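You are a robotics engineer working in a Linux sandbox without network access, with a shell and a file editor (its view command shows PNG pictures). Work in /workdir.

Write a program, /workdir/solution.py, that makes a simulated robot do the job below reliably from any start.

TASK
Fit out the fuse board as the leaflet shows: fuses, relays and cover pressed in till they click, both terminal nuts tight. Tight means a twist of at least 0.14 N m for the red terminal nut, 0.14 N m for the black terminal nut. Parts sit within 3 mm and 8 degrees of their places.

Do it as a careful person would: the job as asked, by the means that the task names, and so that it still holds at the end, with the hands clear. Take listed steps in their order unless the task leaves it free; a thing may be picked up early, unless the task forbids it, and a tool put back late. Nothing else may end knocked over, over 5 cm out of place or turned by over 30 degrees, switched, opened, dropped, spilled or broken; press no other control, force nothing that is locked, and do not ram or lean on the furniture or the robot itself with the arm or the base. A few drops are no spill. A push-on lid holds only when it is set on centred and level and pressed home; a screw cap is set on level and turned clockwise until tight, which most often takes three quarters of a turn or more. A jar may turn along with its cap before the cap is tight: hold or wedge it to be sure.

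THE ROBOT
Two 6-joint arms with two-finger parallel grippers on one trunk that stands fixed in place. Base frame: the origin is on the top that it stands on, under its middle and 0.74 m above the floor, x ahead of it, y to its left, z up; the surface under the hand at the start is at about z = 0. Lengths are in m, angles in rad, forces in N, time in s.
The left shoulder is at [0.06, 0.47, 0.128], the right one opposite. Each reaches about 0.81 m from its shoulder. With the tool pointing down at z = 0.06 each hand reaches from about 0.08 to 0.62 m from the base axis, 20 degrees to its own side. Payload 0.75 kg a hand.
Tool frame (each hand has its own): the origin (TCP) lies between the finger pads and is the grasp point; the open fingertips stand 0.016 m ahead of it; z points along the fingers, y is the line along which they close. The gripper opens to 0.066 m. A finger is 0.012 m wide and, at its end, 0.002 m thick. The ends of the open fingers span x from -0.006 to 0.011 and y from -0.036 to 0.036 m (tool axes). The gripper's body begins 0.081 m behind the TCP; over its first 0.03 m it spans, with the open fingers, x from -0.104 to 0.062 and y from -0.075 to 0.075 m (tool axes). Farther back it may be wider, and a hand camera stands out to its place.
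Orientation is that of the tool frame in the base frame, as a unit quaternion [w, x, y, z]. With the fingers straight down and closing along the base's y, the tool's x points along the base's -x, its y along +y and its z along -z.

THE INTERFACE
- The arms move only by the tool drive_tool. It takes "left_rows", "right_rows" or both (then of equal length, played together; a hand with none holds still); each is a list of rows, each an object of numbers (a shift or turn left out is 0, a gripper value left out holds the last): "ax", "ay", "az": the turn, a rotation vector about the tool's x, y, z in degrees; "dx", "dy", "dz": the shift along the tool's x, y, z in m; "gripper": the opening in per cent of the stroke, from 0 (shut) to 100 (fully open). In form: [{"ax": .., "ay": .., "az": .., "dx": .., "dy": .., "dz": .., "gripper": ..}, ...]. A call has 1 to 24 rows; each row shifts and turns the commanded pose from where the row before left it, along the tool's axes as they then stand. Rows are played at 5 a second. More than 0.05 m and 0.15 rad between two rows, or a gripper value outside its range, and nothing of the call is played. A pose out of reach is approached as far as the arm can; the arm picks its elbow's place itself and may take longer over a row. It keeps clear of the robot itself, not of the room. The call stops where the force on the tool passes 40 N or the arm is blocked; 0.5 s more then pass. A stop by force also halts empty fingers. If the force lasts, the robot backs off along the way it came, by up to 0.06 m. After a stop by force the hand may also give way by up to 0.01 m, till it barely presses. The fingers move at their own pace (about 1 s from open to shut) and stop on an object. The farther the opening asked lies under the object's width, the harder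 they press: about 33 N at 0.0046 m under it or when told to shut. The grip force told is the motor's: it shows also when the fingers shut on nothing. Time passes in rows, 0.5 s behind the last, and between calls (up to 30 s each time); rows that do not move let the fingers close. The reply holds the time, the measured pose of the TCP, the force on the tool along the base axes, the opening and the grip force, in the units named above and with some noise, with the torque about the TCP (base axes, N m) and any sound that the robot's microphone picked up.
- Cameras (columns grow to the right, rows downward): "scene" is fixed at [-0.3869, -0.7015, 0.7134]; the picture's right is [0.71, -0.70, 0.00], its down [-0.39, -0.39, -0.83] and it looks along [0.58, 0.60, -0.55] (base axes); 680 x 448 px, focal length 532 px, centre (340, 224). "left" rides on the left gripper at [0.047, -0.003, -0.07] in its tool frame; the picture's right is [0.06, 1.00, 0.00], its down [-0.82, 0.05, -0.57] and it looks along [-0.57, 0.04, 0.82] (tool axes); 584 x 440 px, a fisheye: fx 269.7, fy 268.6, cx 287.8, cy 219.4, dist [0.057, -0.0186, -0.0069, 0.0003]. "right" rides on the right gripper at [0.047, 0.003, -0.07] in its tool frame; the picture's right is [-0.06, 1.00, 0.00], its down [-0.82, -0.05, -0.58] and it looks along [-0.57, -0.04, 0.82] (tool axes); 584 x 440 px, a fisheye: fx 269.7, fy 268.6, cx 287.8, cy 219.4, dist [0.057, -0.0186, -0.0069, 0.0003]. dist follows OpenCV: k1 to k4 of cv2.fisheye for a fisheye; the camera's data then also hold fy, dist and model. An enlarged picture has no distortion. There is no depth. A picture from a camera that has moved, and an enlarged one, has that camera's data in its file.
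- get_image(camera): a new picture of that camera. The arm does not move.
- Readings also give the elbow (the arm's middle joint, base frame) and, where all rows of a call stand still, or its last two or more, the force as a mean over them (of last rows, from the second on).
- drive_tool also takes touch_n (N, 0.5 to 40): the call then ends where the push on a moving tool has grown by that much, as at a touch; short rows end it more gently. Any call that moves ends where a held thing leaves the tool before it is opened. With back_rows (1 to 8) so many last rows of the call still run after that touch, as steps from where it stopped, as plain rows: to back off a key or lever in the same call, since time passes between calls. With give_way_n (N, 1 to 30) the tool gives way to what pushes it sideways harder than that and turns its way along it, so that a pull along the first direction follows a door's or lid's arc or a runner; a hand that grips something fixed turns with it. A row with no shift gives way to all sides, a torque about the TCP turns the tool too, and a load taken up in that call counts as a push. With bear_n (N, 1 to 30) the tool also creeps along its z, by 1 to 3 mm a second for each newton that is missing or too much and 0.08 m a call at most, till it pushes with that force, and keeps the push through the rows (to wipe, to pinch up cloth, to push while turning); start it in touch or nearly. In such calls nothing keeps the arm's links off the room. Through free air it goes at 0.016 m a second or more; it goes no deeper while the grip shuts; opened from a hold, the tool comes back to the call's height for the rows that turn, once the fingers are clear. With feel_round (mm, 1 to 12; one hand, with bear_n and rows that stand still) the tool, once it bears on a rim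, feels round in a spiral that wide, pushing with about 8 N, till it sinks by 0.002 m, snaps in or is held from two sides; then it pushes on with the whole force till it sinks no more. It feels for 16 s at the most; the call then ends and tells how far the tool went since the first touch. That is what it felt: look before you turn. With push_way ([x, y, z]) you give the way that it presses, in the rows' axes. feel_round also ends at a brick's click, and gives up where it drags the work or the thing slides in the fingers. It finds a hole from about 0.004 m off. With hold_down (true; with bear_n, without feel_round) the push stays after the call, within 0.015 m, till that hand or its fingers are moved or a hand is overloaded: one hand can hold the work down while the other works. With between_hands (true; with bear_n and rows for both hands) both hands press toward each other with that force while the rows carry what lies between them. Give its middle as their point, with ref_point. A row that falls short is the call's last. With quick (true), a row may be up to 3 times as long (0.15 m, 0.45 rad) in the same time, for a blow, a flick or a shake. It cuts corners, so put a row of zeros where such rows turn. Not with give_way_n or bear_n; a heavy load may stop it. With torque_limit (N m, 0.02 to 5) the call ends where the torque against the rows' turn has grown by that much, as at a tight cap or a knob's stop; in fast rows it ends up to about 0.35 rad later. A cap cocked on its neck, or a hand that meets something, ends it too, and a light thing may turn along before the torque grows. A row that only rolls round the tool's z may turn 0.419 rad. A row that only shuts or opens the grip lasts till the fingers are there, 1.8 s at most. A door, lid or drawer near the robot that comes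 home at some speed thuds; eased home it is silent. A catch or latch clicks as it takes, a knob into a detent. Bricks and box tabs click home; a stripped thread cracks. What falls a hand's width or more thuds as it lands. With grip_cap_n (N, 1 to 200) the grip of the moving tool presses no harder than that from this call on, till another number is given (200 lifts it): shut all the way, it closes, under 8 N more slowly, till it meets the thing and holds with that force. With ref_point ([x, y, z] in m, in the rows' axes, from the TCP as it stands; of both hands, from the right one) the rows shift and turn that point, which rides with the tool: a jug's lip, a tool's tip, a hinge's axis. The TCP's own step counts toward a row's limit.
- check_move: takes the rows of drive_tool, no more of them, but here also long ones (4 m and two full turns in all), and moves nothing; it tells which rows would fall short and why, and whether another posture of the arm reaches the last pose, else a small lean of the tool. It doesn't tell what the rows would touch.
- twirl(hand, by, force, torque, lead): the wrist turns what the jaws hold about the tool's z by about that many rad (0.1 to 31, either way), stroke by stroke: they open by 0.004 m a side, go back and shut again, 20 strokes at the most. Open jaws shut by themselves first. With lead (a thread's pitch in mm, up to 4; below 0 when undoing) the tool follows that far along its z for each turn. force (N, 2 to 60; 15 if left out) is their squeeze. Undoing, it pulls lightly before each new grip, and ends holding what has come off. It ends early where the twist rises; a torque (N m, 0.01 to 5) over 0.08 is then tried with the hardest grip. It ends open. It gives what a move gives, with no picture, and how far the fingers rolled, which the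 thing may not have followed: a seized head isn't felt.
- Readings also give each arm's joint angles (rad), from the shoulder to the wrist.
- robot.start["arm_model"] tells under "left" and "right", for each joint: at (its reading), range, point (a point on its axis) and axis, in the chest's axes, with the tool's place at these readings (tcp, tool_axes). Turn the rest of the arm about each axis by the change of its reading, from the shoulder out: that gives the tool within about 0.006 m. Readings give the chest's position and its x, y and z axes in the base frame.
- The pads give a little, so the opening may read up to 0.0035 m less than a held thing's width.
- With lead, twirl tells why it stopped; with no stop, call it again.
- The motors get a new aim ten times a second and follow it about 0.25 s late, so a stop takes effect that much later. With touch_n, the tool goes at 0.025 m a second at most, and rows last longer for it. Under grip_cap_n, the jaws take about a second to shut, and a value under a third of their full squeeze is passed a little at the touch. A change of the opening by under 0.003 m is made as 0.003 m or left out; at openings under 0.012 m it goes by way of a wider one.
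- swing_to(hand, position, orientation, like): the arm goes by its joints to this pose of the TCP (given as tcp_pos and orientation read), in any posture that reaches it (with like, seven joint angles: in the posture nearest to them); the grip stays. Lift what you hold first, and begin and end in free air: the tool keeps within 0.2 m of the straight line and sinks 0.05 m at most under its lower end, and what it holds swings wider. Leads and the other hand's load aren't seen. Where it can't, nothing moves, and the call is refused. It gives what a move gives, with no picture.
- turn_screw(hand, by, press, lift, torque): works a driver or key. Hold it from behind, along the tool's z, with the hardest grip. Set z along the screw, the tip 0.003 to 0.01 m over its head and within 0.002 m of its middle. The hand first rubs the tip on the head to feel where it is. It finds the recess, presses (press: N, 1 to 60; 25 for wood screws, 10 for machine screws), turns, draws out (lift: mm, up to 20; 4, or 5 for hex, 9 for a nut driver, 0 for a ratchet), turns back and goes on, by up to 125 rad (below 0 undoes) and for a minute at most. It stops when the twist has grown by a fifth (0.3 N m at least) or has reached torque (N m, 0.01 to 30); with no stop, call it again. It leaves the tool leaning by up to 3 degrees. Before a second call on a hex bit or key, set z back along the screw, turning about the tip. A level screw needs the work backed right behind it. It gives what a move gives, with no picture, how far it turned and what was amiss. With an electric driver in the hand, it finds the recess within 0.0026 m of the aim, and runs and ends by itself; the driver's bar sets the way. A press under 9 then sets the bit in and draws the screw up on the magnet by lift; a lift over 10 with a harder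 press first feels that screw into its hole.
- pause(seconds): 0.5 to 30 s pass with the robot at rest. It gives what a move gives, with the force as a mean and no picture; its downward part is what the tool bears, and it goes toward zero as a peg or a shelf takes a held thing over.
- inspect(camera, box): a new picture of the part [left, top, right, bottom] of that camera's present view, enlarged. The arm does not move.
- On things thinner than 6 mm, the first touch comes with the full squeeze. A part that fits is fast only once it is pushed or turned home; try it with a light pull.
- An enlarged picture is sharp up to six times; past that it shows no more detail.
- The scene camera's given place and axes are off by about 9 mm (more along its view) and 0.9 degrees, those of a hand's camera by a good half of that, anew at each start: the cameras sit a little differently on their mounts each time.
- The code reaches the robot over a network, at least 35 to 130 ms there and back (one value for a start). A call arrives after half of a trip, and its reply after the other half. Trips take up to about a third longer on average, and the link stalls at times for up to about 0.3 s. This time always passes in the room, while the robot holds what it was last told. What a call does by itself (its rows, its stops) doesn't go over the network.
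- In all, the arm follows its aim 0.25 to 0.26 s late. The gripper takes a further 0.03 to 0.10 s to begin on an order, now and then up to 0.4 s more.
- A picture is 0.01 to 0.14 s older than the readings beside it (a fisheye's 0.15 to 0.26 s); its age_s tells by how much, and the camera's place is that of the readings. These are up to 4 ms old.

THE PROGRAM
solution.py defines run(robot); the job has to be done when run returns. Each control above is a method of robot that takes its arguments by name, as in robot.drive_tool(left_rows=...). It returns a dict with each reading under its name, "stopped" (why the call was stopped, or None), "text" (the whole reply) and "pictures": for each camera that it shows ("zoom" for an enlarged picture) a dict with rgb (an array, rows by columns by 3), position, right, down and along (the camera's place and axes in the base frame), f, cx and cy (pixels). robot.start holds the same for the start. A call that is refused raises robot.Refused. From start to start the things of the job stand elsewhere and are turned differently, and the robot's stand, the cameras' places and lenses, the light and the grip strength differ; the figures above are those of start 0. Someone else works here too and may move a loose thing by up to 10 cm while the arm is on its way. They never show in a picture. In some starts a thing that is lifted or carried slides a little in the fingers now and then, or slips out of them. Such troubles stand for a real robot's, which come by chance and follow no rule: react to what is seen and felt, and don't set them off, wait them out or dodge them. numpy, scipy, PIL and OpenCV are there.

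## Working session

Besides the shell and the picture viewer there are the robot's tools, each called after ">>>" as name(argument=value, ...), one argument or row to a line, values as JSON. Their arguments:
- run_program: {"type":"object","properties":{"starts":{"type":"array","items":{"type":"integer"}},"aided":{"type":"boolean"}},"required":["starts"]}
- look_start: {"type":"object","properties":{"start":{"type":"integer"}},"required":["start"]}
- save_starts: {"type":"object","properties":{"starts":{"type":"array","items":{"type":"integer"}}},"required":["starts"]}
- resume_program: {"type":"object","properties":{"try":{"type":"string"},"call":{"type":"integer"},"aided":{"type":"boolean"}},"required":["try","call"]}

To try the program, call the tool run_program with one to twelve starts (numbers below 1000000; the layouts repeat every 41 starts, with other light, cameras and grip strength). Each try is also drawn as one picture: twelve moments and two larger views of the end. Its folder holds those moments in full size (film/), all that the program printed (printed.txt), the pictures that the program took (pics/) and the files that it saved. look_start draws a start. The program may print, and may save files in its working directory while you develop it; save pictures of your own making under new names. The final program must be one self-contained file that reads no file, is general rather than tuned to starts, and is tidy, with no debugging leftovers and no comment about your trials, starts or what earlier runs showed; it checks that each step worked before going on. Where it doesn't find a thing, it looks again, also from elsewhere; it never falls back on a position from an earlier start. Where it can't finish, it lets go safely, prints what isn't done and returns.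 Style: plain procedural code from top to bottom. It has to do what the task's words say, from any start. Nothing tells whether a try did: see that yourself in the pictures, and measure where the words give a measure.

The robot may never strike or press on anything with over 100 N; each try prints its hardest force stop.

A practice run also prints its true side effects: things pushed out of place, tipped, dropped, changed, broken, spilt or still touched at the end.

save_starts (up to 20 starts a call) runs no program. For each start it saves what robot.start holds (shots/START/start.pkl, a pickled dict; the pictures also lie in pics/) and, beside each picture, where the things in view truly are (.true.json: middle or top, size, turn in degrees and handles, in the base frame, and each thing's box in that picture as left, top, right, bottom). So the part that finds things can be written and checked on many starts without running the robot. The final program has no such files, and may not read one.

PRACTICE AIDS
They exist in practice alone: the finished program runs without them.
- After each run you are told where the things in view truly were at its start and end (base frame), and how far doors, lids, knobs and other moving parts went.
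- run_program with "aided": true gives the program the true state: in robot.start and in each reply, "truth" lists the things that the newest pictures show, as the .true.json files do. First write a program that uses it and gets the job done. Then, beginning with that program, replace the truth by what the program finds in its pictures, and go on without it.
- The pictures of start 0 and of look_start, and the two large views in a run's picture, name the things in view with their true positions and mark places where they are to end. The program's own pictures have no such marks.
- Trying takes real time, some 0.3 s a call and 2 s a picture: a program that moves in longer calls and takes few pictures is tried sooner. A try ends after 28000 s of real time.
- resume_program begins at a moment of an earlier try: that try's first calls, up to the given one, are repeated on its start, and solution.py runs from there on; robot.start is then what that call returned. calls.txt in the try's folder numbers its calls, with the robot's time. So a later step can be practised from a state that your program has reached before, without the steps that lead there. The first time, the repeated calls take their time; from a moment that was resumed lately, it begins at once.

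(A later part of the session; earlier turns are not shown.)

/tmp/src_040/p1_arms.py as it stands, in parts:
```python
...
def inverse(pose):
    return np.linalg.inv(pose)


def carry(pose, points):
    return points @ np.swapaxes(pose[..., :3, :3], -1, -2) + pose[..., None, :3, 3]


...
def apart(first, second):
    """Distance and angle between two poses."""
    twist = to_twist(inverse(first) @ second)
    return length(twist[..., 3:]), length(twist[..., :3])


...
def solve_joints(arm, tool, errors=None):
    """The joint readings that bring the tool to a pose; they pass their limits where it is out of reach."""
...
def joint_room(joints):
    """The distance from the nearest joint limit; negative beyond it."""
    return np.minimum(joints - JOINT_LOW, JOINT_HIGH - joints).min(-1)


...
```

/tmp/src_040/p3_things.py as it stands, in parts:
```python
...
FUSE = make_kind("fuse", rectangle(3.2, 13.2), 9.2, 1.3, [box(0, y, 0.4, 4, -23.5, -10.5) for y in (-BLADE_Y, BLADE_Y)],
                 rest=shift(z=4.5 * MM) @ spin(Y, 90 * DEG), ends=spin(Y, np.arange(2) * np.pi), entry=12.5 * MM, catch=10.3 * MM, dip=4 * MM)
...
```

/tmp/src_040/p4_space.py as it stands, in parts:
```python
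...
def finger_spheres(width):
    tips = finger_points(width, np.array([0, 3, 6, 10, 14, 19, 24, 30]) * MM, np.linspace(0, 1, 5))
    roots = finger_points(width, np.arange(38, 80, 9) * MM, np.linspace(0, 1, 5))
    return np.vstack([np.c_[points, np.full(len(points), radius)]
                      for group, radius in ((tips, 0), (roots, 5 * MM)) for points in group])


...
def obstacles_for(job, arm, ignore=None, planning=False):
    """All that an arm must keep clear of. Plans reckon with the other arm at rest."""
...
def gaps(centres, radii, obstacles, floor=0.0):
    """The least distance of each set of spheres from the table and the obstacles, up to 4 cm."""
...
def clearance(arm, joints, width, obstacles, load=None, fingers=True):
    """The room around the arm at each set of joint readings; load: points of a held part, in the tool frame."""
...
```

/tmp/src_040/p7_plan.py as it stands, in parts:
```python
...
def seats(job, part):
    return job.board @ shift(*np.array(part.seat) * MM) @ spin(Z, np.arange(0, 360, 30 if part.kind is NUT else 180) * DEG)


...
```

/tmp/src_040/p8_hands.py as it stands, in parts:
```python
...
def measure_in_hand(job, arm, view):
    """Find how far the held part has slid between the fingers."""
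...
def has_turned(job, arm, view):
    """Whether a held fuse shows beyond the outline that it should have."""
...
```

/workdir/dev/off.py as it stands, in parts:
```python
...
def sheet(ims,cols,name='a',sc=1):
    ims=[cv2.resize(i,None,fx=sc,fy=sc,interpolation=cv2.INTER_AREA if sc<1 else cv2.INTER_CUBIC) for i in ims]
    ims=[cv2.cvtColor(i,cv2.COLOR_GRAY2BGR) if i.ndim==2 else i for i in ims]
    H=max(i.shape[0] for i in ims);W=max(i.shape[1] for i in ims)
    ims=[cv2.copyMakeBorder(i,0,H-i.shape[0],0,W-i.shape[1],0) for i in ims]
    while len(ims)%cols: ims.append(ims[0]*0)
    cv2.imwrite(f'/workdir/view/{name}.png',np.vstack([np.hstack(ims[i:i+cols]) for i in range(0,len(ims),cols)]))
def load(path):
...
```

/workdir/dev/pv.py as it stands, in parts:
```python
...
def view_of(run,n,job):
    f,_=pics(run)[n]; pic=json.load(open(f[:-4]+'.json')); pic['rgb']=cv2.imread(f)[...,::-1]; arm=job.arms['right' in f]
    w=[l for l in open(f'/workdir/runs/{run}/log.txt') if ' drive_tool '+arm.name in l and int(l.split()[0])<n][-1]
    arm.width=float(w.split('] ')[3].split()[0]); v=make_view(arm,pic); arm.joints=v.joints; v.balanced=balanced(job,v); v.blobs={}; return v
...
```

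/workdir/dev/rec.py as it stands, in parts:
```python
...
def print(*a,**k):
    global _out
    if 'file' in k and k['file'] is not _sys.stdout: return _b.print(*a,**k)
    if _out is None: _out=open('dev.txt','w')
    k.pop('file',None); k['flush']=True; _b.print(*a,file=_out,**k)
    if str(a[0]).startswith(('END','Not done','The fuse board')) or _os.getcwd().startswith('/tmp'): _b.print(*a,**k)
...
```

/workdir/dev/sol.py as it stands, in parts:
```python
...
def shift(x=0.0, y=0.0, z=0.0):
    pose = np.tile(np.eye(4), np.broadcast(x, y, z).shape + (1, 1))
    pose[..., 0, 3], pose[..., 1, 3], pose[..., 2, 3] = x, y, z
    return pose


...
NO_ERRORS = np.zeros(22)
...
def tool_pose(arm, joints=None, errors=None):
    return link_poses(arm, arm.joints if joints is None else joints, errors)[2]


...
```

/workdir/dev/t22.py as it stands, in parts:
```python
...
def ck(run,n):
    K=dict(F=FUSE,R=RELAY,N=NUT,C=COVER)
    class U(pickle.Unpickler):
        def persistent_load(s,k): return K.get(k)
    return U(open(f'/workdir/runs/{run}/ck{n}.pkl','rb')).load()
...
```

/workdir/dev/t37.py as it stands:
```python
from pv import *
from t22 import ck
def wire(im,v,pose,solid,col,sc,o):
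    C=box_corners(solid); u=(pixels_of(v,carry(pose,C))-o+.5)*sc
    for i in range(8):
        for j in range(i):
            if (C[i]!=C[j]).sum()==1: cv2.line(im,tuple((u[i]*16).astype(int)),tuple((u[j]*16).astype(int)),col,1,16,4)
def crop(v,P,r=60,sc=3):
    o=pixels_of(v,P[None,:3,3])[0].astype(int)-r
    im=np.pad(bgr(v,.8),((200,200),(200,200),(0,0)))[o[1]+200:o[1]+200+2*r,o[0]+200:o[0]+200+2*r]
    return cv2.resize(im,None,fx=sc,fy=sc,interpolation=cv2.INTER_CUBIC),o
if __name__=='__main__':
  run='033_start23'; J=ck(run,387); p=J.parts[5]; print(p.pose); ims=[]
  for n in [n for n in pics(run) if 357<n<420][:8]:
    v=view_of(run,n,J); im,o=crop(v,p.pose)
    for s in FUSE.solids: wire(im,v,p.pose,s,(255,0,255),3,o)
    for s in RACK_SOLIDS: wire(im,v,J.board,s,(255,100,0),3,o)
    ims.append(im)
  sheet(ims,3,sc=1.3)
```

```bash
cd /workdir/dev; cat > t63.py <<'E'
from sol import *
import pickle,sys,glob
np.set_printoptions(precision=1,suppress=True,linewidth=220)
for run in sys.argv[1:]:
    M=pickle.load(open(f'/workdir/runs/{run}/moves.pkl','rb'))
    for name,side in (('left',1),('right',-1)):
        arm=Record(shoulder=shift(.06,.47*side,.128),errors=NO_ERRORS)
        G=[m for m in M if m['arm']==name and m['who'][1]=='glide' and m['who'][0]=='follow' and m['ok'] and abs(m['bearing'])<80]
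        if not G: continue
        E=np.array([m['j1']-m['aims'][-1] for m in G])*1000
        S=np.array([m['aims'][-1]-m['j0'] for m in G])*1000
        T=np.array([(tool_pose(arm,m['j1'])-tool_pose(arm,m['aims'][-1]))[:3,3] for m in G])*1000
        big=np.abs(S)>3
        print(run,name,len(G),'mean',E.mean(0),'sd',E.std(0),'overshoot',np.array([np.mean((E[:,k]*np.sign(S[:,k]))[big[:,k]]) for k in range(6)]),'tool rms',np.sqrt((T**2).mean(0)))
E
python3 t63.py 040_start{27,28,30,31,32,33,34,35}
```

```text
040_start27 left 144 mean [-0.   0.7  0.1  0.1 -0.3  0.1] sd [1.5 3.2 3.5 3.3 3.3 4.2] overshoot [-0.  -0.7 -0.5  0.2 -1.  -0.2] tool rms [0.8 0.7 1.3]
040_start27 right 86 mean [-0.2  0.8  0.2  0.3 -0.6 -0.6] sd [2.9 3.7 6.3 3.6 5.1 4.7] overshoot [-0.8 -0.6 -1.   1.6 -1.   0.7] tool rms [1.2 1.2 2.1]
040_start28 left 110 mean [-0.1  0.7  1.   0.1 -0.7 -0.1] sd [1.4 2.9 4.2 3.3 3.7 4.2] overshoot [ 0.2 -0.4 -1.4 -0.5 -1.  -0.1] tool rms [0.7 0.7 1.7]
040_start28 right 92 mean [-0.1  0.8  0.1  0.4  0.2 -1. ] sd [1.6 2.9 3.2 5.7 3.4 7.2] overshoot [ 0.2 -1.4 -0.5  2.   0.1  1.5] tool rms [0.8 0.7 1.7]
040_start30 left 111 mean [ 0.1  0.3  0.6 -0.  -0.5  0.2] sd [1.4 2.4 3.8 3.6 3.2 4. ] overshoot [ 0.4 -0.2 -1.6 -0.9 -0.8 -0.9] tool rms [0.8 0.7 1.2]
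040_start30 right 138 mean [ 0.1  0.6  0.1 -0.1 -0.3  0.2] sd [1.7 2.8 3.2 3.6 3.3 4.4] overshoot [ 0.7 -0.1 -0.7  0.8 -1.1  0.7] tool rms [0.7 0.8 1.2]
040_start31 left 136 mean [ 0.   0.4  0.  -0.  -0.3  0.3] sd [1.8 2.7 4.4 3.3 4.  4.8] overshoot [ 0.8 -0.2 -0.4 -0.5 -1.6 -0.4] tool rms [0.7 0.8 1.1]
040_start31 right 120 mean [-0.2  1.3 -0.7 -0.2 -0.1  0.1] sd [1.6 2.8 4.1 3.1 4.1 3.9] overshoot [ 0.2 -1.2 -0.9 -0.2 -1.3  0.7] tool rms [0.8 0.7 1.5]
040_start32 left 106 mean [-0.   0.5  0.4  0.  -0.8  0. ] sd [1.4 2.4 3.8 3.8 3.9 4.6] overshoot [ 0.6 -0.5 -0.1  0.4 -1.4  0.3] tool rms [0.7 0.7 1.3]
040_start32 right 111 mean [-0.   0.4  0.6 -0.1 -0.8 -0.6] sd [1.2 3.2 4.1 3.4 3.8 4.4] overshoot [-0.  -0.1 -1.6 -0.9 -1.4 -1.4] tool rms [0.7 0.7 1.5]
040_start33 left 119 mean [-0.1  0.9  0.4 -0.3 -0.6  0.5] sd [1.9 4.2 5.3 4.4 4.1 5.2] overshoot [-0.1 -0.8 -0.1 -0.3 -0.7 -0.7] tool rms [1.  0.9 1.9]
040_start33 right 114 mean [-0.   0.9  0.5  0.  -0.7 -0.5] sd [2.  3.3 4.6 3.8 3.7 5.1] overshoot [ 0.4 -0.5 -0.8 -0.4 -0.4  0.7] tool rms [0.9 0.9 1.6]
040_start34 left 127 mean [-0.   1.   0.  -0.  -0.3  0.2] sd [1.5 3.5 5.  3.9 4.4 5.1] overshoot [-0.6 -1.1 -0.4 -0.9 -0.5 -0. ] tool rms [0.8 0.7 2.2]
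040_start34 right 118 mean [-0.1  0.5  0.9  0.1 -0.5 -0.2] sd [1.9 3.3 5.  3.9 4.3 4.7] overshoot [-0.3 -0.  -2.5 -1.  -1.7 -1.4] tool rms [0.8 0.8 1.2]
040_start35 left 158 mean [-0.1  0.9  0.1  0.1 -0.5 -0.1] sd [1.9 3.3 4.6 3.3 4.4 4.6] overshoot [ 0.1 -0.9 -0.5 -0.9 -0.5 -0.7] tool rms [0.8 0.7 1.9]
040_start35 right 69 mean [-0.3  0.9  0.1  0.2  0.4 -0.6] sd [1.4 3.  3.5 2.2 3.7 3.2] overshoot [ 0.4 -0.4 -1.1 -0.4  0.3 -0.9] tool rms [0.8 0.8 1.5]
```

```bash
cd /workdir/runs; for f in */log.txt; do n=$(grep -c -E "left the tool|thud|leaves the tool|slipped" $f); [ $n -gt 0 ] && echo $f $n; done; grep -l "slipped out" */dev.txt */printed.txt 2>/dev/null; grep -B3 -A3 -E "left the tool|thud" 037_start1/log.txt | cut -c1-330 | head -30; ls -d 03[3-9]* 040* | wc -l
```

```text
029_start3/log.txt 1
037_start1/log.txt 1
037_start7/log.txt 1
037_start6/dev.txt
037_start7/dev.txt
365 634.0 drive_tool left set_fingers<pick_up<g<fetch<fit_part<g {'left_rows': 1, 'grip_cap_n': 200} [0.4458, 0.4406, 0.0155] [-0.3, 0.8, -0.5] [-0.02, 0.01, -0.13] 0.0279 []
366 635.8 drive_tool left glide<pick_up<g<fetch {'left_rows': 6} [0.4451, 0.44, 0.0542] [-1.5, 2.2, -1.3] [-0.11, -0.08, -0.2] 0.0279 []
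367 635.8 get_image left look<look<pick_up<g<fetch<fit_part {'camera': 'left'}     
368 638.7 drive_tool left travel<put_in<fit_part<g {'left_rows': 21} [0.4155, 0.3589, 0.1351] [1.2, -1.1, 1.0] [0.0, 0.1, 0.11] 0.0 ['heard: thud, thud, thud', 'stopped in row 7 (left hand): the held thing left the tool; the commanded pose is now the measured one']
369 640.1 drive_tool left set_fingers<free_hands<g<persist<run<run {'left_rows': 1, 'grip_cap_n': 200} [0.4153, 0.3591, 0.1351] [-0.7, 1.6, -0.5] [-0.15, -0.07, -0.07] 0.041 []
370 641.8 drive_tool left glide<free_hands<g<persist {'left_rows': 5} [0.416, 0.3585, 0.1636] [4.4, -2.4, -0.7] [-0.1, -0.07, -0.04] 0.041 []
371 643.7 drive_tool left travel<glance<look_at<search {'left_rows': 6} [0.3257, 0.3197, 0.2257] [0.4, -0.1, -2.1] [-0.07, -0.18, 0.0] 0.0659 []
37
```

```bash
cd /workdir/runs; grep -h -E "left the tool|thud" 029_start3/log.txt 037_start7/log.txt | cut -c1-330; grep -B6 -A8 "slipped out" 037_start6/dev.txt 037_start7/dev.txt | cut -c1-200; cat 037_start1/dev.txt | tail -32 | cut -c1-200
```

```text
285 604.5 drive_tool right roll_to<run<_run_code<_run_module_as_main {'right_rows': 1} [0.3833, -0.0045, 0.0509] [2.2, 2.9, 1.3] [-0.09, 0.06, 0.03] 0.0 ['stopped in row 1 (right hand): the held thing left the tool; the commanded pose is now the measured one']
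238 432.7 drive_tool left press_home<g<put_in<fit_part<g {'left_rows': 2} [0.284, 0.096, 0.0419] [-0.8, 1.6, 1.3] [-0.07, 0.07, 0.0] 0.0 ['stopped in row 2 (left hand): the held thing left the tool; the commanded pose is now the measured one']
037_start6/dev.txt-    board [-0.32 -0.17  0.94]
037_start6/dev.txt-    lined 539@883 [ 0.23  0.3  -0.12 -1.47 -0.95 15.34] 7 
037_start6/dev.txt-    crept 540@884 [-0.35 -0.19  0.   -0.9   0.84  9.59] 7 
037_start6/dev.txt-    felt 542@903 [ 0.49 -3.07 -2.04 -2.21  0.54  2.22] 7 stopped in row 2 (left hand): the force on the tool changed 
037_start6/dev.txt-    pressed 547@909 [ -0.16  -1.52  -2.09  -7.7    0.04 -11.63] 7 
037_start6/dev.txt-    crept 548@913 [-0.32 -1.06 -2.01 -9.4   0.15 25.24] 6 
037_start6/dev.txt:Setback with the orange fuse: it has slipped out of the fingers.
037_start6/dev.txt-  RECOVER 549@913
037_start6/dev.txt-CK 551 
037_start6/dev.txt-PART 7 orange fuse 551@916
037_start6/dev.txt-  search 556@927 111 missing []
037_start6/dev.txt-  exam 566@946 (array([233.51, -91.97,  51.01]), 'zaxis', array([ 0.09,  0.1 , -0.99]), 'sure', 0.02)
037_start6/dev.txt-  stage [ 110.41  -29.58  110.41  100.   -175.      4.5 ] cpu 16
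037_start6/dev.txt-  pick 583@946 right cost 5.7 [-61.57   0.   169.16  14.57  -0.   -10.36] 0.041
037_start6/dev.txt-    inhand 594@978 1.0 [ 0.06 -2.11  0.14 -2.92 -0.26 -1.23]
--
037_start7/dev.txt-    inhand 229@420 1.0 [ 0.01 -0.   -0.05  0.    0.03 -0.19]
037_start7/dev.txt-    board [-0.44  0.31  0.18]
037_start7/dev.txt-    lined 233@426 [ 0.2  -0.15  0.36  0.31 -1.61 13.85] 4 
037_start7/dev.txt-    crept 234@427 [-0.22 -0.    0.22 -0.68  0.65  8.59] 4 
037_start7/dev.txt-    pressed 239@434 [ -2.24   3.5   -0.37 -16.35  -7.16 -24.77] 4 
037_start7/dev.txt-    crept 240@438 [ -2.38   3.62  -0.6  -17.26  -7.26  25.86] 4 
037_start7/dev.txt:Setback with the yellow fuse: it has slipped out of the fingers.
037_start7/dev.txt-  RECOVER 241@438
037_start7/dev.txt-CK 243 
037_start7/dev.txt-PART 4 yellow fuse 243@441
037_start7/dev.txt-  search 247@446 57 missing []
037_start7/dev.txt-  exam 257@466 (array([293.38,  59.52,  52.2 ]), 'zaxis', array([-0.08,  0.07, -0.99]), 'sure', 0.01)
037_start7/dev.txt-  stage [ -0.   -90.01  -0.   175.   100.     4.5 ] cpu 6
037_start7/dev.txt-  pick 268@466 left cost 5.0 [  0.   -70.01   0.    12.33   0.   -10.87] 0.041
037_start7/dev.txt-    inhand 278@488 0.83 [-1.32 -0.01 -0.19 -2.41  0.02  1.11]
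CK 605 
PART 5 green fuse 605@1177
  search 683@1357 183 missing ['greenfuse']
Setback with the green fuse: it is not to be seen.
  RECOVER 683@1357
CK 683 
PART 5 green fuse 683@1357
  search 765@1559 209 missing ['greenfuse']
Setback with the green fuse: it is not to be seen.
  RECOVER 765@1559
CK 765 
PART 5 green fuse 765@1559
  search 856@1759 235 missing ['greenfuse']
Setback with the green fuse: it is not to be seen.
  RECOVER 856@1759
CK 856 
PART 5 green fuse 856@1759
  search 936@1943 261 missing ['greenfuse']
Setback with the green fuse: it is not to be seen.
  RECOVER 936@1943
CK 936 
PART 5 green fuse 936@1943
  search 1012@2143 287 missing ['greenfuse']
Setback with the green fuse: it is not to be seen.
  RECOVER 1012@2143
CK 1012 
PART 5 green fuse 1012@2143
  search 1091@2341 313 missing ['greenfuse']
Setback with the green fuse: it is not to be seen.
  RECOVER 1091@2341
Not done: the green fuse, the yellow fuse, the orange fuse, the cream relay, the black relay, the black terminal nut, the red terminal nut, the clear cover.
END t 2346.8 calls 1093 pics 313 {'thud': 3, 'pop': 0, 'crack': 0, 'left the tool': 1, 'snap': 5} setbacks 15 MB 1212 cpu 414
```

```bash
cd /workdir/dev; cat pv.py t22.py | head -70; cat > t64.py <<'E'
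from t37 import *
ims=[]
for run,c,i,N in (('040_start31',235,2,287),('040_start31',294,2,356),('040_start34',418,7,444)):
    st,D=pickle.load(open(f'/workdir/runs/{run}/views.pkl','rb')); D={d['n']:d for d in D}
    J=ck(run,c); p=J.parts[i]; d=D[N]; arm=J.arms[d['arm']=='right']; arm.errors=d['errors']
    v=view_of(run,N,J); arm.joints=v.joints; arm.width=v.width; arm.held=p; arm.in_hand=d['in_hand']
    measure_in_hand(J,arm,v)
    seat=min(seats(J,p),key=lambda s:apart(s,tool_pose(arm)@arm.in_hand)[1]); tool=seat@inverse(arm.in_hand)
    joints,obs,f=solve_joints(arm,tool[None]),obstacles_for(J,arm),finger_spheres(arm.width)
    print(run,N,'turned',has_turned(J,arm,v),'room',joint_room(joints),joints,clearance(arm,joints,arm.width,obs,fingers=False),gaps(carry(tool,f[:,:3])[None],f[:,3],obs))
    P=tool_pose(arm)@arm.in_hand; im,o=crop(v,P,90,3)
    wire(im,v,P,FUSE.solids[0],(255,0,255),3,o); ims.append(im)
sheet(ims,3)
E
python3 t64.py
```

```text
"""pv.py RUN n n ... (two numbers with a dash: range): contact sheet of the program's pictures, by call number. -z: zoom on the fingers"""
from off import *
import sys,json
def pics(run):
    L=[l.split() for l in open(f'/workdir/runs/{run}/log.txt') if ' get_image ' in l]
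    F=sorted((f for f in glob.glob(f'/workdir/runs/{run}/pics/*.png') if not f.split('/')[-1].startswith('000')),key=lambda f:int(f.split('/')[-1].split('_')[0]))
    return {int(l[0]):(f,l[4].split('<')[2]) for l,f in zip(L,F[-len(L):] if len(F)>len(L)+1 else F)}
def view_of(run,n,job):
    f,_=pics(run)[n]; pic=json.load(open(f[:-4]+'.json')); pic['rgb']=cv2.imread(f)[...,::-1]; arm=job.arms['right' in f]
    w=[l for l in open(f'/workdir/runs/{run}/log.txt') if ' drive_tool '+arm.name in l and int(l.split()[0])<n][-1]
    arm.width=float(w.split('] ')[3].split()[0]); v=make_view(arm,pic); arm.joints=v.joints; v.balanced=balanced(job,v); v.blobs={}; return v
if __name__=='__main__':
    ims=[]; z='-z' in sys.argv
    for a in sys.argv[1:]:
        if a=='-z': continue
        if 'start' in a: P=pics(a); continue
        lo,hi=(int(x) for x in (a.split('-')*2)[:2])
        for n in P:
            if lo<=n<=hi:
                im=(255*(cv2.imread(P[n][0])/255)**.6).astype(np.uint8)
                im=cv2.resize(im[70:240,180:405],None,fx=1.6,fy=1.6,interpolation=cv2.INTER_CUBIC) if z else im[:340,52:532].copy()
                cv2.putText(im,f"{n} {P[n][1]}",(5,20),0,.6,(0,255,255),2); ims.append(im)
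    sheet(ims,4 if z else 3)
from off import *
import io
def ck(run,n):
    K=dict(F=FUSE,R=RELAY,N=NUT,C=COVER)
    class U(pickle.Unpickler):
        def persistent_load(s,k): return K.get(k)
    return U(open(f'/workdir/runs/{run}/ck{n}.pkl','rb')).load()
if __name__=='__main__':
  J=ck('025_start2',225)
  for run in ('025_start2','026_start2'):
    st,D=pickle.load(open(f'/workdir/runs/{run}/views.pkl','rb')); job,V,st=load(f'/workdir/runs/{run}/views.pkl')
    for v,d in zip(V,D):
        if d['n']<215 or d['n']==229: continue
        v.arm.errors=d['errors']; place_view(v); T=tool_pose(v.arm,v.joints)
        g=search_edges(NUT_HOLE,[shift(z=.005 if d['n']>220 else .03)@J.seat],(v,v.grey,v.free*0+1),24)[0]
        f=fit_edges(NUT_HOLE,g,[(v,v.grey,v.free*0+1)],[4,3,2,2],np.r_[[1e-4]*3,.004,.004,.02],.05)
        o=v.pose[:3,3]; r=unit(carry(f.pose,np.array([[0,0,.006]]))[0]-o); t=(J.seat[:2,3]-o[:2])@r[:2]/(r[:2]@r[:2])
        print(d['n'],round(f.share,2),'by axis',(o+t*r-J.seat[:3,3])*1000-[0,0,6],'by size',(f.pose[:3,3]-J.seat[:3,3])*1000,'tcp',(T[:3,3]-J.seat[:3,3])*1000,round(v.joints[5],2))
040_start31 287 turned True room [0.48] [[0.84 0.63 1.35 0.64 0.78 2.04]] [-0.08] [-0.04]
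040_start31 356 turned True room [0.48] [[0.84 0.63 1.35 0.64 0.78 2.05]] [0.03] [0.]
040_start34 444 turned True room [0.36] [[0.74 0.27 1.96 0.77 0.66 1.66]] [0.04] [0.01]
```

View /workdir/view/a.png

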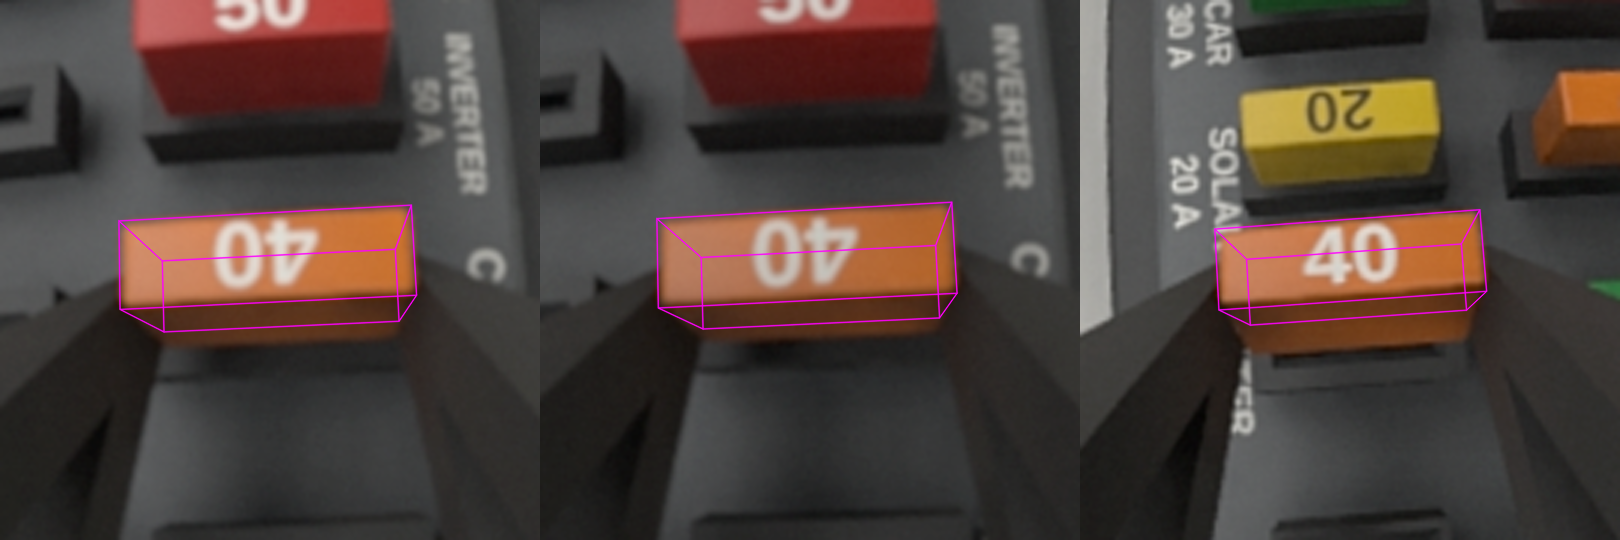

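```bash
cd /workdir/dev; cat > t65.py <<'E'
import glob,re,numpy as np
R=[]
for f in sorted(glob.glob('/workdir/runs/03[7-9]*/dev.txt')+glob.glob('/workdir/runs/04*/dev.txt')):
    kind=None; cur=None
    for l in open(f):
        w=l.split()
        if not w: continue
        if w[0]=='PART': kind=w[3]
        if kind!='fuse': continue
        if w[0] in('lined','crept','felt','pressed'):
            v=np.array([float(x) for x in l.split('[')[1].split(']')[0].split()]); lat=int(l.split(']')[1].split()[0])
            if w[0]=='lined': cur=dict(f=f.split('/')[-2],n=w[1],lined=v,l0=lat); R.append(cur)
            elif cur is not None and w[0] not in cur: cur[w[0]]=v; cur[w[0]+'_t']=l.split(']')[1][30:75].strip(); cur['l1']=lat
        if w[0]=='TIPS' and cur: cur['tips']=w[-1]
np.set_printoptions(precision=1,suppress=True)
h=np.array([r['crept'][5] for r in R if 'crept' in r]); print(len(h),np.histogram(h,np.arange(3,14.5,.5))[0])
for r in sorted(R,key=lambda r:r['crept'][5]):
    if r['crept'][5]>9.8: print(r['f'],r['n'],r['lined'][3:],r['crept'][3:],'F',r.get('felt',np.zeros(3))[-3:],'P',r.get('pressed',np.zeros(3))[-3:],r['l1']-r['l0'],r.get('tips'),r.get('felt_t','')[:24])
print('bad low')
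for r in R:
    if r['crept'][5]<=9.8 and not (r['l1']>r['l0'] or r.get('tips') in('True','None')): print(r['f'],r['n'],r['lined'][3:],r['crept'][3:],'P',r.get('pressed',np.zeros(3))[-3:],r.get('tips'))
E
python3 t65.py
```

```text
211 [ 1  0  0  0  0  7 15 22 23 20 18 21 23 23 11  9  9  3  3  2  1  0]
039_start24 52@136 [ 0.4 -0.3 15.9] [-0.9  0.7  9.8] F [0. 0. 0.] P [-1.4  0.7  4.9] 0 True 
040_start27 640@871 [-1.1  1.1 14.1] [-1.5  0.1  9.8] F [0. 0. 0.] P [-1.6  0.3  5.3] 0 True 
037_start7 131@247 [-0.2  0.8 14.6] [0.6 1.4 9.9] F [1.3 1.4 2.5] P [ 1.2  1.5 -0. ] 1 None ): it sank and bears aga
037_start6 509@822 [-0.6 -0.6 14.9] [-1.4  1.8  9.9] F [-1.3  1.9 -0.5] P [0. 0. 0.] 1 None d): it sank and bears ag
037_start6 413@670 [ 1.7 -0.1 14.1] [ 0.7 -0.6 10. ] F [-1.2 -0.6  2.6] P [-1.1 -0.3 -0.3] 1 None ): it sank and bears aga
040_start30 983@986 [ 1.1  0.7 13.9] [-1.8  0.9 10.1] F [0. 0. 0.] P [-3.2  1.   5.1] 0 True 
037_start6 362@580 [ 0.2  0.4 14.2] [ 0.7  0.7 10.1] F [ 0.6  0.6 -1.2] P [0. 0. 0.] 1 None ): the force on the tool
039_start20 156@295 [-0.3 -1.  14.2] [ 1.   0.5 10.1] F [0. 0. 0.] P [1.7 0.4 4.6] 0 True 
040_start35 444@725 [-0.5  0.4 14.3] [-1.3  0.5 10.1] F [0. 0. 0.] P [-2.   0.5  5.6] 0 True 
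040_start28 289@524 [ 0.5  0.  14.2] [-1.4  1.2 10.2] F [0. 0. 0.] P [-1.5  1.5  4.4] 0 True 
040_start35 147@348 [-0.3  0.4 15. ] [ 0.6 -0.4 10.2] F [0. 0. 0.] P [ 0.9 -0.6  0.1] 1 None 
039_start21 403@626 [-0.3 -0.1 14.3] [ 2.6  0.3 10.3] F [0. 0. 0.] P [ 3.5 -0.7  3.2] 0 True 
037_start6 213@368 [ 1.4 -0.1 16.2] [-1.9 -1.4 10.3] F [ 0.9 -0.5  2.3] P [ 1.4 -0.5 -1.2] 1 None ): it sank and bears aga
040_start34 497@930 [ 0.1  0.2 15.3] [ 0.6  0.7 10.4] F [4.  0.6 3.2] P [0. 0. 0.] 0 None ): it sank and bears aga
039_start22 604@797 [-0.5  0.  14.8] [-0.3  0.2 10.5] F [ 1.2  0.  -0.2] P [0. 0. 0.] 1 None d): it sank and bears ag
039_start26 101@232 [-0.6  0.1 13.5] [ 0.2  1.3 10.5] F [3.4 1.4 2.6] P [3.2 1.4 2.7] 0 True d): the force on the too
040_start27 221@354 [-0.5 -0.1 13.8] [ 1.2  0.4 10.5] F [1.8 1.  1. ] P [0. 0. 0.] 1 None ): it sank and bears aga
037_start1 127@257 [-0.8  0.  14.6] [ 1.4 -0.6 10.6] F [ 1.9 -0.6  0.8] P [0. 0. 0.] 1 None ): it sank and bears aga
038_start11 131@258 [ 0.1  0.9 15.1] [-1.2 -0.2 10.7] F [-0.7 -1.9  4.8] P [-0.6 -1.8  0.1] 1 None d): it sank and bears ag
037_start7 165@312 [ 0.5  0.5 15.2] [-0.3  0.5 10.7] F [-1.4  0.3  5.3] P [-1.   0.2 -0. ] 1 None d): it sank and bears ag
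039_start19 172@302 [-1.3  0.2 13.9] [ 1.2  0.9 10.8] F [2.5 0.9 1.9] P [0. 0. 0.] 1 None ): it sank and bears aga
040_start34 439@799 [ 0.9  0.  15.2] [-1.9  1.5 10.9] F [-4.3 -0.8  5.1] P [0. 0. 0.] 0 None d): the force on the too
038_start9 324@739 [-1.2 -0.5 12.3] [-0.   0.3 10.9] F [3.3 0.5 5.9] P [2.9 0.4 4.1] 0 True ): it sank and bears aga
040_start35 336@530 [ 0.5  0.8 17.4] [ 1.4  0.7 10.9] F [ 0.3 -1.   4.9] P [ 0.1 -1.2  3.4] 0 True ): it sank and bears aga
040_start28 209@390 [-0.5  0.4 15.9] [-1.4 -0.8 11. ] F [-1.2  0.9  4.9] P [-1.   1.1  3.6] 0 True ): it sank and bears aga
037_start1 74@162 [ 1.2  0.5 11.5] [-0.9 -1.3 11.1] F [-1.9 -1.6  5. ] P [-1.8 -1.4 -0.3] 1 None d): it sank and bears ag
040_start33 410@610 [-0.   0.5 14.9] [-1.5  0.7 11.1] F [-1.5 -1.3  4.5] P [-1.1 -1.2  3.5] 0 True d): it sank and bears ag
038_start16 354@474 [ 0.3  0.  14.9] [-2.1 -1.3 11.3] F [-3.2  0.5  5.3] P [-3.1  0.4  4.4] 0 None ): it sank and bears aga
039_start26 692@1063 [-0.4  0.2 13.9] [-1.5 -0.5 11.4] F [-2.6 -0.5  1. ] P [0. 0. 0.] 1 None ): it sank and bears aga
040_start27 295@495 [ 0.6 -1.5 15.5] [-0.3  1.2 11.4] F [-1.2  3.1 10.3] P [-2.7  3.7 10.2] 0 None d): the force on the too
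037_start6 440@721 [ 0.  -0.6 13.9] [-2.8 -0.7 11.4] F [-4.4  0.1  5.5] P [-1.6 -0.3 -3. ] 1 None ): it sank and bears aga
037_start7 202@374 [-1.1  1.  14.7] [ 0.7  1.3 11.4] F [2.9 1.  5.8] P [2.2 0.8 0.5] 1 None ): it sank and bears aga
040_start31 350@471 [ 0.2 -0.1 15.2] [ 0.3  0.7 11.5] F [-0.6  0.4  6.2] P [-0.9  0.3  4.2] 0 None d): it sank and bears ag
039_start22 249@355 [-0.2  0.7 14.4] [-1.3  0.3 11.5] F [-0.1  0.   5.1] P [-0.1 -0.2  0.3] 1 None d): it sank and bears ag
038_start11 421@758 [ 0.3  0.5 15. ] [-2.4  2.1 11.6] F [-8.4  3.5  8. ] P [-10.8   4.3   7.5] 0 None d): the force on the too
040_start31 430@574 [-0.6  0.3 16.6] [-0.6  0.9 11.9] F [ 0.7 -0.6  5.3] P [ 0.9 -0.7  0.6] 1 None d): it sank and bears ag
040_start31 484@672 [-0.4  0.1 15. ] [-1.2  0.3 12.1] F [ 0.1 -0.   5.3] P [0.3 0.1 0.3] 1 None d): it sank and bears ag
039_start24 350@600 [-0.2  0.4 14.8] [-2.7  0.1 12.3] F [-1.8  0.7  4.9] P [-1.7  0.5  0.2] 1 None ): it sank and bears aga
040_start31 281@372 [-0.4 -0.6 14.7] [-1.8 -0.1 12.4] F [-0.6  0.2  5.8] P [-0.5 -0.1  4.2] 0 None d): it sank and bears ag
040_start34 273@498 [-0.2  0.5 14.7] [-2.1 -0.8 12.6] F [-5.4  2.7  0.9] P [0. 0. 0.] 0 None ): it sank and bears aga
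040_start34 280@509 [ 0.  -0.4 14.4] [-2.1 -0.7 12.9] F [-7.8 -0.1 -2.3] P [0. 0. 0.] 0 None ): the force on the tool
039_start22 299@452 [ 0.2 -0.2 14.6] [-1.6 -0.3 13. ] F [-1.5 -1.1  6.6] P [-2.3 -1.2  5.4] 0 True ): it sank and bears aga
bad low
037_start6 539@883 [-1.5 -0.9 15.3] [-0.9  0.8  9.6] P [ -7.7   0.  -11.6] None
037_start7 233@426 [ 0.3 -1.6 13.8] [-0.7  0.7  8.6] P [-16.4  -7.2 -24.8] None
037_start7 430@636 [ 0.1 -0.2 15.4] [ 0.7 -0.3  3.2] P [ 5.3 -0.8 -5.1] None
037_start7 442@651 [ 0.3 -0.  14.8] [-1.1  0.7  6.7] P [  8.3   1.  -13.5] None
037_start7 454@667 [-0.4 -0.1 15.3] [0.6 0.7 5.7] P [ 1.8  1.9 -2.7] None
039_start24 340@588 [ 0.3 -0.4 14.7] [-0.3  0.1  8.8] P [-0.1  0.3  1.5] None
039_start25 289@440 [-0.  -0.6 15.3] [ 1.1 -1.4  7.8] P [ 1.7 -1.6  5.2] None
039_start26 309@444 [-0.5  0.8 15.8] [0.2 1.1 9. ] P [-0.1  0.8  4.5] False
039_start26 398@636 [ 0.4 -0.6 15.2] [-0.1  0.7  7.5] P [-0.3  0.5  3.9] None
040_start34 261@484 [ 0.1  0.2 16.2] [ 0.1 -0.6  9.2] P [ 0.9 -0.6  1.8] None
```

```bash
cd /workdir/runs; sed -n '/PART 4 yellow fuse 225/,/PART 5/p' 040_start27/dev.txt; awk '$1>=230 && $1<=240' 040_start27/log.txt | cut -c1-220;  echo; sed -n '/PART 3 green fuse 289/,/PART 4/p' 040_start35/dev.txt | tail -14; awk '$1>=338 && $1<=373' 040_start35/log.txt | cut -c1-220
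```

```text
PART 4 yellow fuse 225@368
  exam 230@378 (array([467.89,  -7.01,   4.5 ]), 'zaxis', array([ 0.97, -0.24, -0.  ]), 'sure', 0.16, 'flat', True)
  stage [ -23.51  -87.76  -23.51  500.   -225.      4.5 ] cpu 6
  pick 230@378 right cost 6.1 [  0.   -70.01   0.    12.33   0.   -10.87] 0.041
Setback with the yellow fuse: something is in the fingers' way.
  RECOVER 240@404
CK 240 
PART 4 yellow fuse 240@404
  exam 246@421 (array([468.32,  -8.61,   4.5 ]), 'zaxis', array([ 0.96, -0.28, -0.  ]), 'sure', 0.13, 'flat', True)
  stage [  57.36  -76.12   57.36  450.   -225.      4.5 ] cpu 4
  pick 246@421 right cost 10.2 [  0.   -70.01   0.    12.33   0.   -10.87] 0.041
    inhand 259@447 1.0 [-0.22 -2.1   0.1  -0.69  0.1  -3.58]
    refit [ 0.1  -0.01  0.02 -0.78  0.32  1.77] w 0.0278
    inhand 261@451 0.97 [ 0.19 -0.41  0.09 -0.12  0.04 -0.  ]
  exam 270@464 (array([ 451.94, -225.84,    4.5 ]), 'zaxis', array([-0.28, -0.96, -0.  ]), 'sure', 0.1, 'flat', True)
  pick 272@464 right cost 5.9 [  -0.   -144.01   -0.     14.4     0.     12.16] 0.041
    inhand 285@480 1.0 [-0.05  0.   -0.22  2.17  0.    0.96]
    refit [-0.56 -0.03 -0.07 -2.2  -0.46 -0.58] w 0.0278
    inhand 289@489 1.0 [-0.    0.   -0.17 -0.19 -0.18  0.3 ]
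    inhand 291@490 1.0 [ 0.01  0.    0.05 -0.01  0.   -0.07]
    board [-1.7   1.23  1.72]
    lined 295@495 [ 0.2   0.5   0.49  0.56 -1.5  15.52] 4 
    crept 296@497 [ 0.54  0.46 -0.05 -0.31  1.22 11.38] 4 
    felt 298@516 [ 1.37  2.53 -0.2  -1.2   3.14 10.32] 4 stopped in row 2 (right hand): the force on the tool changed
    pressed 301@520 [ 2.07  3.33  0.18 -2.69  3.68 10.19] 4 
    inhand 302@520 1.0 [ 0.03 -0.    0.14 -0.43  0.02  1.34]
    crept 303@523 [ 1.99  2.61  0.33 -1.27  3.73 22.31] 4 
    inhand 304@523 1.0 [ 0.01 -0.   -0.01  0.03 -0.03  0.06]
    inhand 306@524 1.0 [-0.   -0.   -0.    0.04  0.03 -0.22]
    board [-0.95  1.21  1.5 ]
    lined 307@526 [-0.   -0.15  0.16  0.44 -0.19 14.56] 4 
    crept 308@528 [ 0.08  0.5   0.24 -2.   -2.34  8.03] 4 
    pressed 311@532 [ 0.25  0.85  0.28 -1.67 -2.52  3.93] 4 
    inhand 312@532 1.0 [-0.01 -0.   -0.04  0.01 -0.03  0.11]
TIPS 322@552 True
CK 322 
PART 5 green fuse 322@552
230 377.7 get_image left look<look<glance<look_at<examine<g {'camera': 'left'}     
231 389.5 drive_tool left g<travel<use<pick_up {'left_rows': 20} [0.2665, 0.451, 0.3871] [-0.8, -1.3, -1.2] [0.04, -0.2, 0.05] 0.0658 []
232 394.9 drive_tool right g<travel<pick_up<g {'right_rows': 23} [0.4494, 0.0055, 0.0422] [-9.0, -12.8, -1.1] [0.2, -0.06, 0.07] 0.041 []
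233 394.9 get_image right look<look<refit_standing<pick_up<g<fetch {'camera': 'right'}     
234 396.5 drive_tool right g<glide<pick_up<g {'right_rows': 4} [0.4602, 0.0024, 0.0264] [8.6, 11.5, -0.7] [-0.15, 0.03, -0.07] 0.041 []
235 397.7 drive_tool right g<glide<pick_up<g {'right_rows': 3} [0.458, 0.005, 0.0352] [-3.0, -4.7, -1.1] [0.22, -0.02, 0.04] 0.041 []
236 399.1 drive_tool right g<glide<pick_up<g {'right_rows': 3} [0.4623, 0.0032, 0.0268] [-7.6, -11.5, -1.9] [0.22, -0.05, 0.06] 0.041 []
237 400.5 drive_tool right g<glide<pick_up<g {'right_rows': 3} [0.4624, 0.004, 0.0172] [9.8, 15.2, 3.3] [-0.03, 0.16, -0.03] 0.0407 []
238 401.7 drive_tool right g<glide<pick_up<g {'right_rows': 3} [0.4628, 0.0035, 0.0174] [8.7, 12.0, 0.1] [-0.13, 0.14, -0.06] 0.041 []
239 402.9 drive_tool right g<glide<pick_up<g {'right_rows': 3} [0.462, 0.0015, 0.0177] [-4.5, -6.7, -3.0] [0.09, -0.16, 0.07] 0.041 []
240 404.2 drive_tool right g<glide<pick_up<g {'right_rows': 3} [0.4636, 0.0034, 0.0261] [-0.6, -1.4, -0.3] [0.09, -0.02, 0.02] 0.041 []

    lined 336@530 [ 0.13 -0.23 -0.41  0.52  0.84 17.35] 3 
    crept 337@532 [-0.01 -0.72  0.11  1.39  0.68 10.95] 3 
    felt 338@539 [ 1.12 -1.53 -0.01  0.31 -1.04  4.93] 3 stopped in row 2 (left hand): it sank and bears again, or is
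    pressed 341@542 [ 1.11 -1.86  0.09  0.15 -1.22  3.42] 3 
    inhand 342@542 0.96 [-0.04  0.    0.16  0.16  0.04 -0.21]
TIPS 353@560 False
Setback with the green fuse: it does not click in.
  RECOVER 353@560
CK 353 
PART 3 green fuse 353@560
  exam 363@580 (array([384.37,   5.41,  52.07]), 'zaxis', array([-0.04,  0.17, -0.99]), 'sure', 0.01, 'flat', False)
TIPS 373@598 True
CK 373 
PART 4 yellow fuse 373@598
338 538.8 drive_tool left feel_round<g<put_in<fit_part<g<<lambda> {'left_rows': 2, 'bear_n': 9, 'feel_round': 4, 'push_way': [-0.5936186259243279, 0.0011514785180357055, 0.8047456747649752]} [0.379, 0.0168, 0.0575] [-0.5
339 540.4 drive_tool left g<press_home<g<put_in<fit_part {'left_rows': 5} [0.3788, 0.0168, 0.0566] [-0.4, 2.1, 13.5] [-0.09, 0.3, -0.08] 0.0279 []
340 541.4 drive_tool left g<press_home<g<put_in<fit_part {'left_rows': 2} [0.3788, 0.017, 0.0559] [3.8, -2.3, 16.6] [-0.06, 0.18, -0.13] 0.0279 []
341 542.4 drive_tool left g<press_home<g<put_in<fit_part {'left_rows': 2} [0.3787, 0.017, 0.0559] [1.9, -2.7, -0.4] [0.11, 0.0, -0.06] 0.0279 []
342 542.4 get_image left look<look<sight_seat<put_in<fit_part<g {'camera': 'left'}     
343 543.8 drive_tool left set_fingers<let_go<fit_part<g<<lambda><persist {'left_rows': 1, 'grip_cap_n': 200} [0.3785, 0.0168, 0.056] [2.7, -4.2, 0.7] [0.1, 0.09, -0.1] 0.0347 []
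344 545.6 drive_tool left g<glide<rise<let_go {'left_rows': 6} [0.3783, 0.0181, 0.0899] [-0.3, -0.4, -2.4] [-0.17, -0.11, 0.12] 0.0347 []
345 548.4 drive_tool left g<travel<press_with_fingertips<g {'left_rows': 10} [0.3867, 0.0045, 0.1269] [-1.0, 0.8, -1.8] [-0.15, -0.12, 0.02] 0.0347 []
346 549.6 drive_tool left set_fingers<press_with_fingertips<g<fit_part<g<<lambda> {'left_rows': 1, 'grip_cap_n': 200} [0.3867, 0.0045, 0.1269] [3.2, -4.6, 0.8] [-0.06, 0.02, 0.04] 0.0096 []
347 551.4 drive_tool left g<glide<press_with_fingertips<g {'left_rows': 6} [0.3862, 0.006, 0.0893] [-8.0, 12.0, -2.9] [-0.23, -0.11, -0.01] 0.0096 []
348 552.6 drive_tool left g<glide<press_with_fingertips<g {'left_rows': 3} [0.3854, 0.0073, 0.0781] [5.2, -10.4, 1.1] [0.16, 0.16, 0.03] 0.0096 []
349 553.8 drive_tool left g<glide<press_with_fingertips<g {'left_rows': 3} [0.3848, 0.0079, 0.0789] [2.3, -4.4, -1.9] [-0.19, -0.02, 0.0] 0.0096 []
350 555.0 drive_tool left g<glide<press_with_fingertips<g {'left_rows': 3} [0.3855, 0.007, 0.0924] [-1.7, 2.0, -1.5] [-0.14, -0.05, 0.02] 0.0096 []
351 557.1 drive_tool left g<press_home<g<press_with_fingertips<g {'left_rows': 7} [0.3846, 0.0086, 0.0773] [-5.0, 7.2, 5.1] [-0.2, -0.13, -0.03] 0.0096 []
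352 557.9 drive_tool left g<press_home<g<press_with_fingertips<g {'left_rows': 1} [0.3846, 0.0086, 0.0774] [-4.2, 6.4, -1.8] [-0.2, -0.09, -0.02] 0.0096 []
353 559.7 drive_tool left g<glide<rise<press_with_fingertips {'left_rows': 6} [0.3843, 0.0085, 0.1198] [-6.2, 9.2, -3.5] [-0.19, -0.09, 0.01] 0.0096 []
354 561.4 drive_tool left g<travel<glance<look_at {'left_rows': 5} [0.3975, 0.0152, 0.1143] [-0.7, -0.1, -2.7] [-0.15, -0.16, 0.04] 0.066 []
355 561.4 get_image left look<look<glance<look_at<examine<g {'camera': 'left'}     
356 564.5 drive_tool left g<travel<glance<look_at {'left_rows': 10} [0.4189, 0.0521, 0.0825] [3.6, -1.5, -1.3] [0.06, -0.17, 0.1] 0.066 []
357 564.5 get_image left look<look<glance<look_at<examine<g {'camera': 'left'}     
358 570.3 drive_tool left g<travel<glance<look_at {'left_rows': 19} [0.4062, 0.0473, 0.1029] [-3.1, 4.0, -1.7] [-0.04, 0.09, -0.03] 0.066 []
359 570.3 get_image left look<look<glance<look_at<examine<g {'camera': 'left'}     
360 575.1 drive_tool left g<travel<glance<look_at {'left_rows': 14} [0.3881, 0.0185, 0.1239] [0.1, -1.9, -0.6] [0.0, -0.06, -0.01] 0.066 []
361 575.1 get_image left look<look<glance<look_at<examine<g {'camera': 'left'}     
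362 580.1 drive_tool left g<travel<glance<look_at {'left_rows': 14} [0.4122, 0.0522, 0.0908] [3.9, -2.6, -0.8] [0.08, 0.14, -0.15] 0.066 []
363 580.1 get_image left look<look<glance<look_at<examine<g {'camera': 'left'}     
364 585.1 drive_tool left g<travel<press_with_fingertips<g {'left_rows': 12} [0.386, 0.0066, 0.1275] [-3.1, 5.1, -2.1] [-0.1, -0.1, 0.0] 0.066 []
365 586.7 drive_tool left set_fingers<press_with_fingertips<g<fit_part<g<<lambda> {'left_rows': 1, 'grip_cap_n': 200} [0.3861, 0.0066, 0.1277] [-3.7, 5.3, -3.0] [-0.15, -0.05, 0.02] 0.009 []
366 588.5 drive_tool left g<glide<press_with_fingertips<g {'left_rows': 6} [0.3853, 0.0067, 0.0833] [-3.9, 4.5, -1.6] [-0.16, -0.05, -0.01] 0.009 []
367 589.8 drive_tool left g<glide<press_with_fingertips<g {'left_rows': 3} [0.3845, 0.0079, 0.0805] [4.8, -5.1, -0.1] [-0.02, 0.06, 0.0] 0.009 []
368 591.0 drive_tool left g<glide<press_with_fingertips<g {'left_rows': 3} [0.3851, 0.0074, 0.0821] [7.0, -9.5, 1.0] [0.13, 0.19, 0.01] 0.009 []
369 592.2 drive_tool left g<glide<press_with_fingertips<g {'left_rows': 3} [0.3851, 0.0072, 0.0864] [4.4, -6.3, 1.5] [0.09, 0.05, 0.05] 0.009 []
370 594.2 drive_tool left g<press_home<g<press_with_fingertips<g {'left_rows': 7} [0.3849, 0.0086, 0.0773] [-6.5, 9.4, 6.3] [-0.28, -0.07, 0.01] 0.0093 []
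371 595.3 drive_tool left g<press_home<g<press_with_fingertips<g {'left_rows': 2} [0.3852, 0.0091, 0.0743] [3.8, -4.6, 12.7] [0.01, 0.16, 0.05] 0.0093 ['heard: snap']
372 596.3 drive_tool left g<press_home<g<press_with_fingertips<g {'left_rows': 2} [0.3852, 0.0091, 0.0743] [7.8, -11.4, 1.8] [0.13, 0.13, 0.03] 0.009 []
373 598.1 drive_tool left g<glide<rise<press_with_fingertips {'left_rows': 6} [0.3848, 0.0087, 0.1178] [2.2, -5.2, 1.8] [-0.01, 0.05, 0.0] 0.009 []
```

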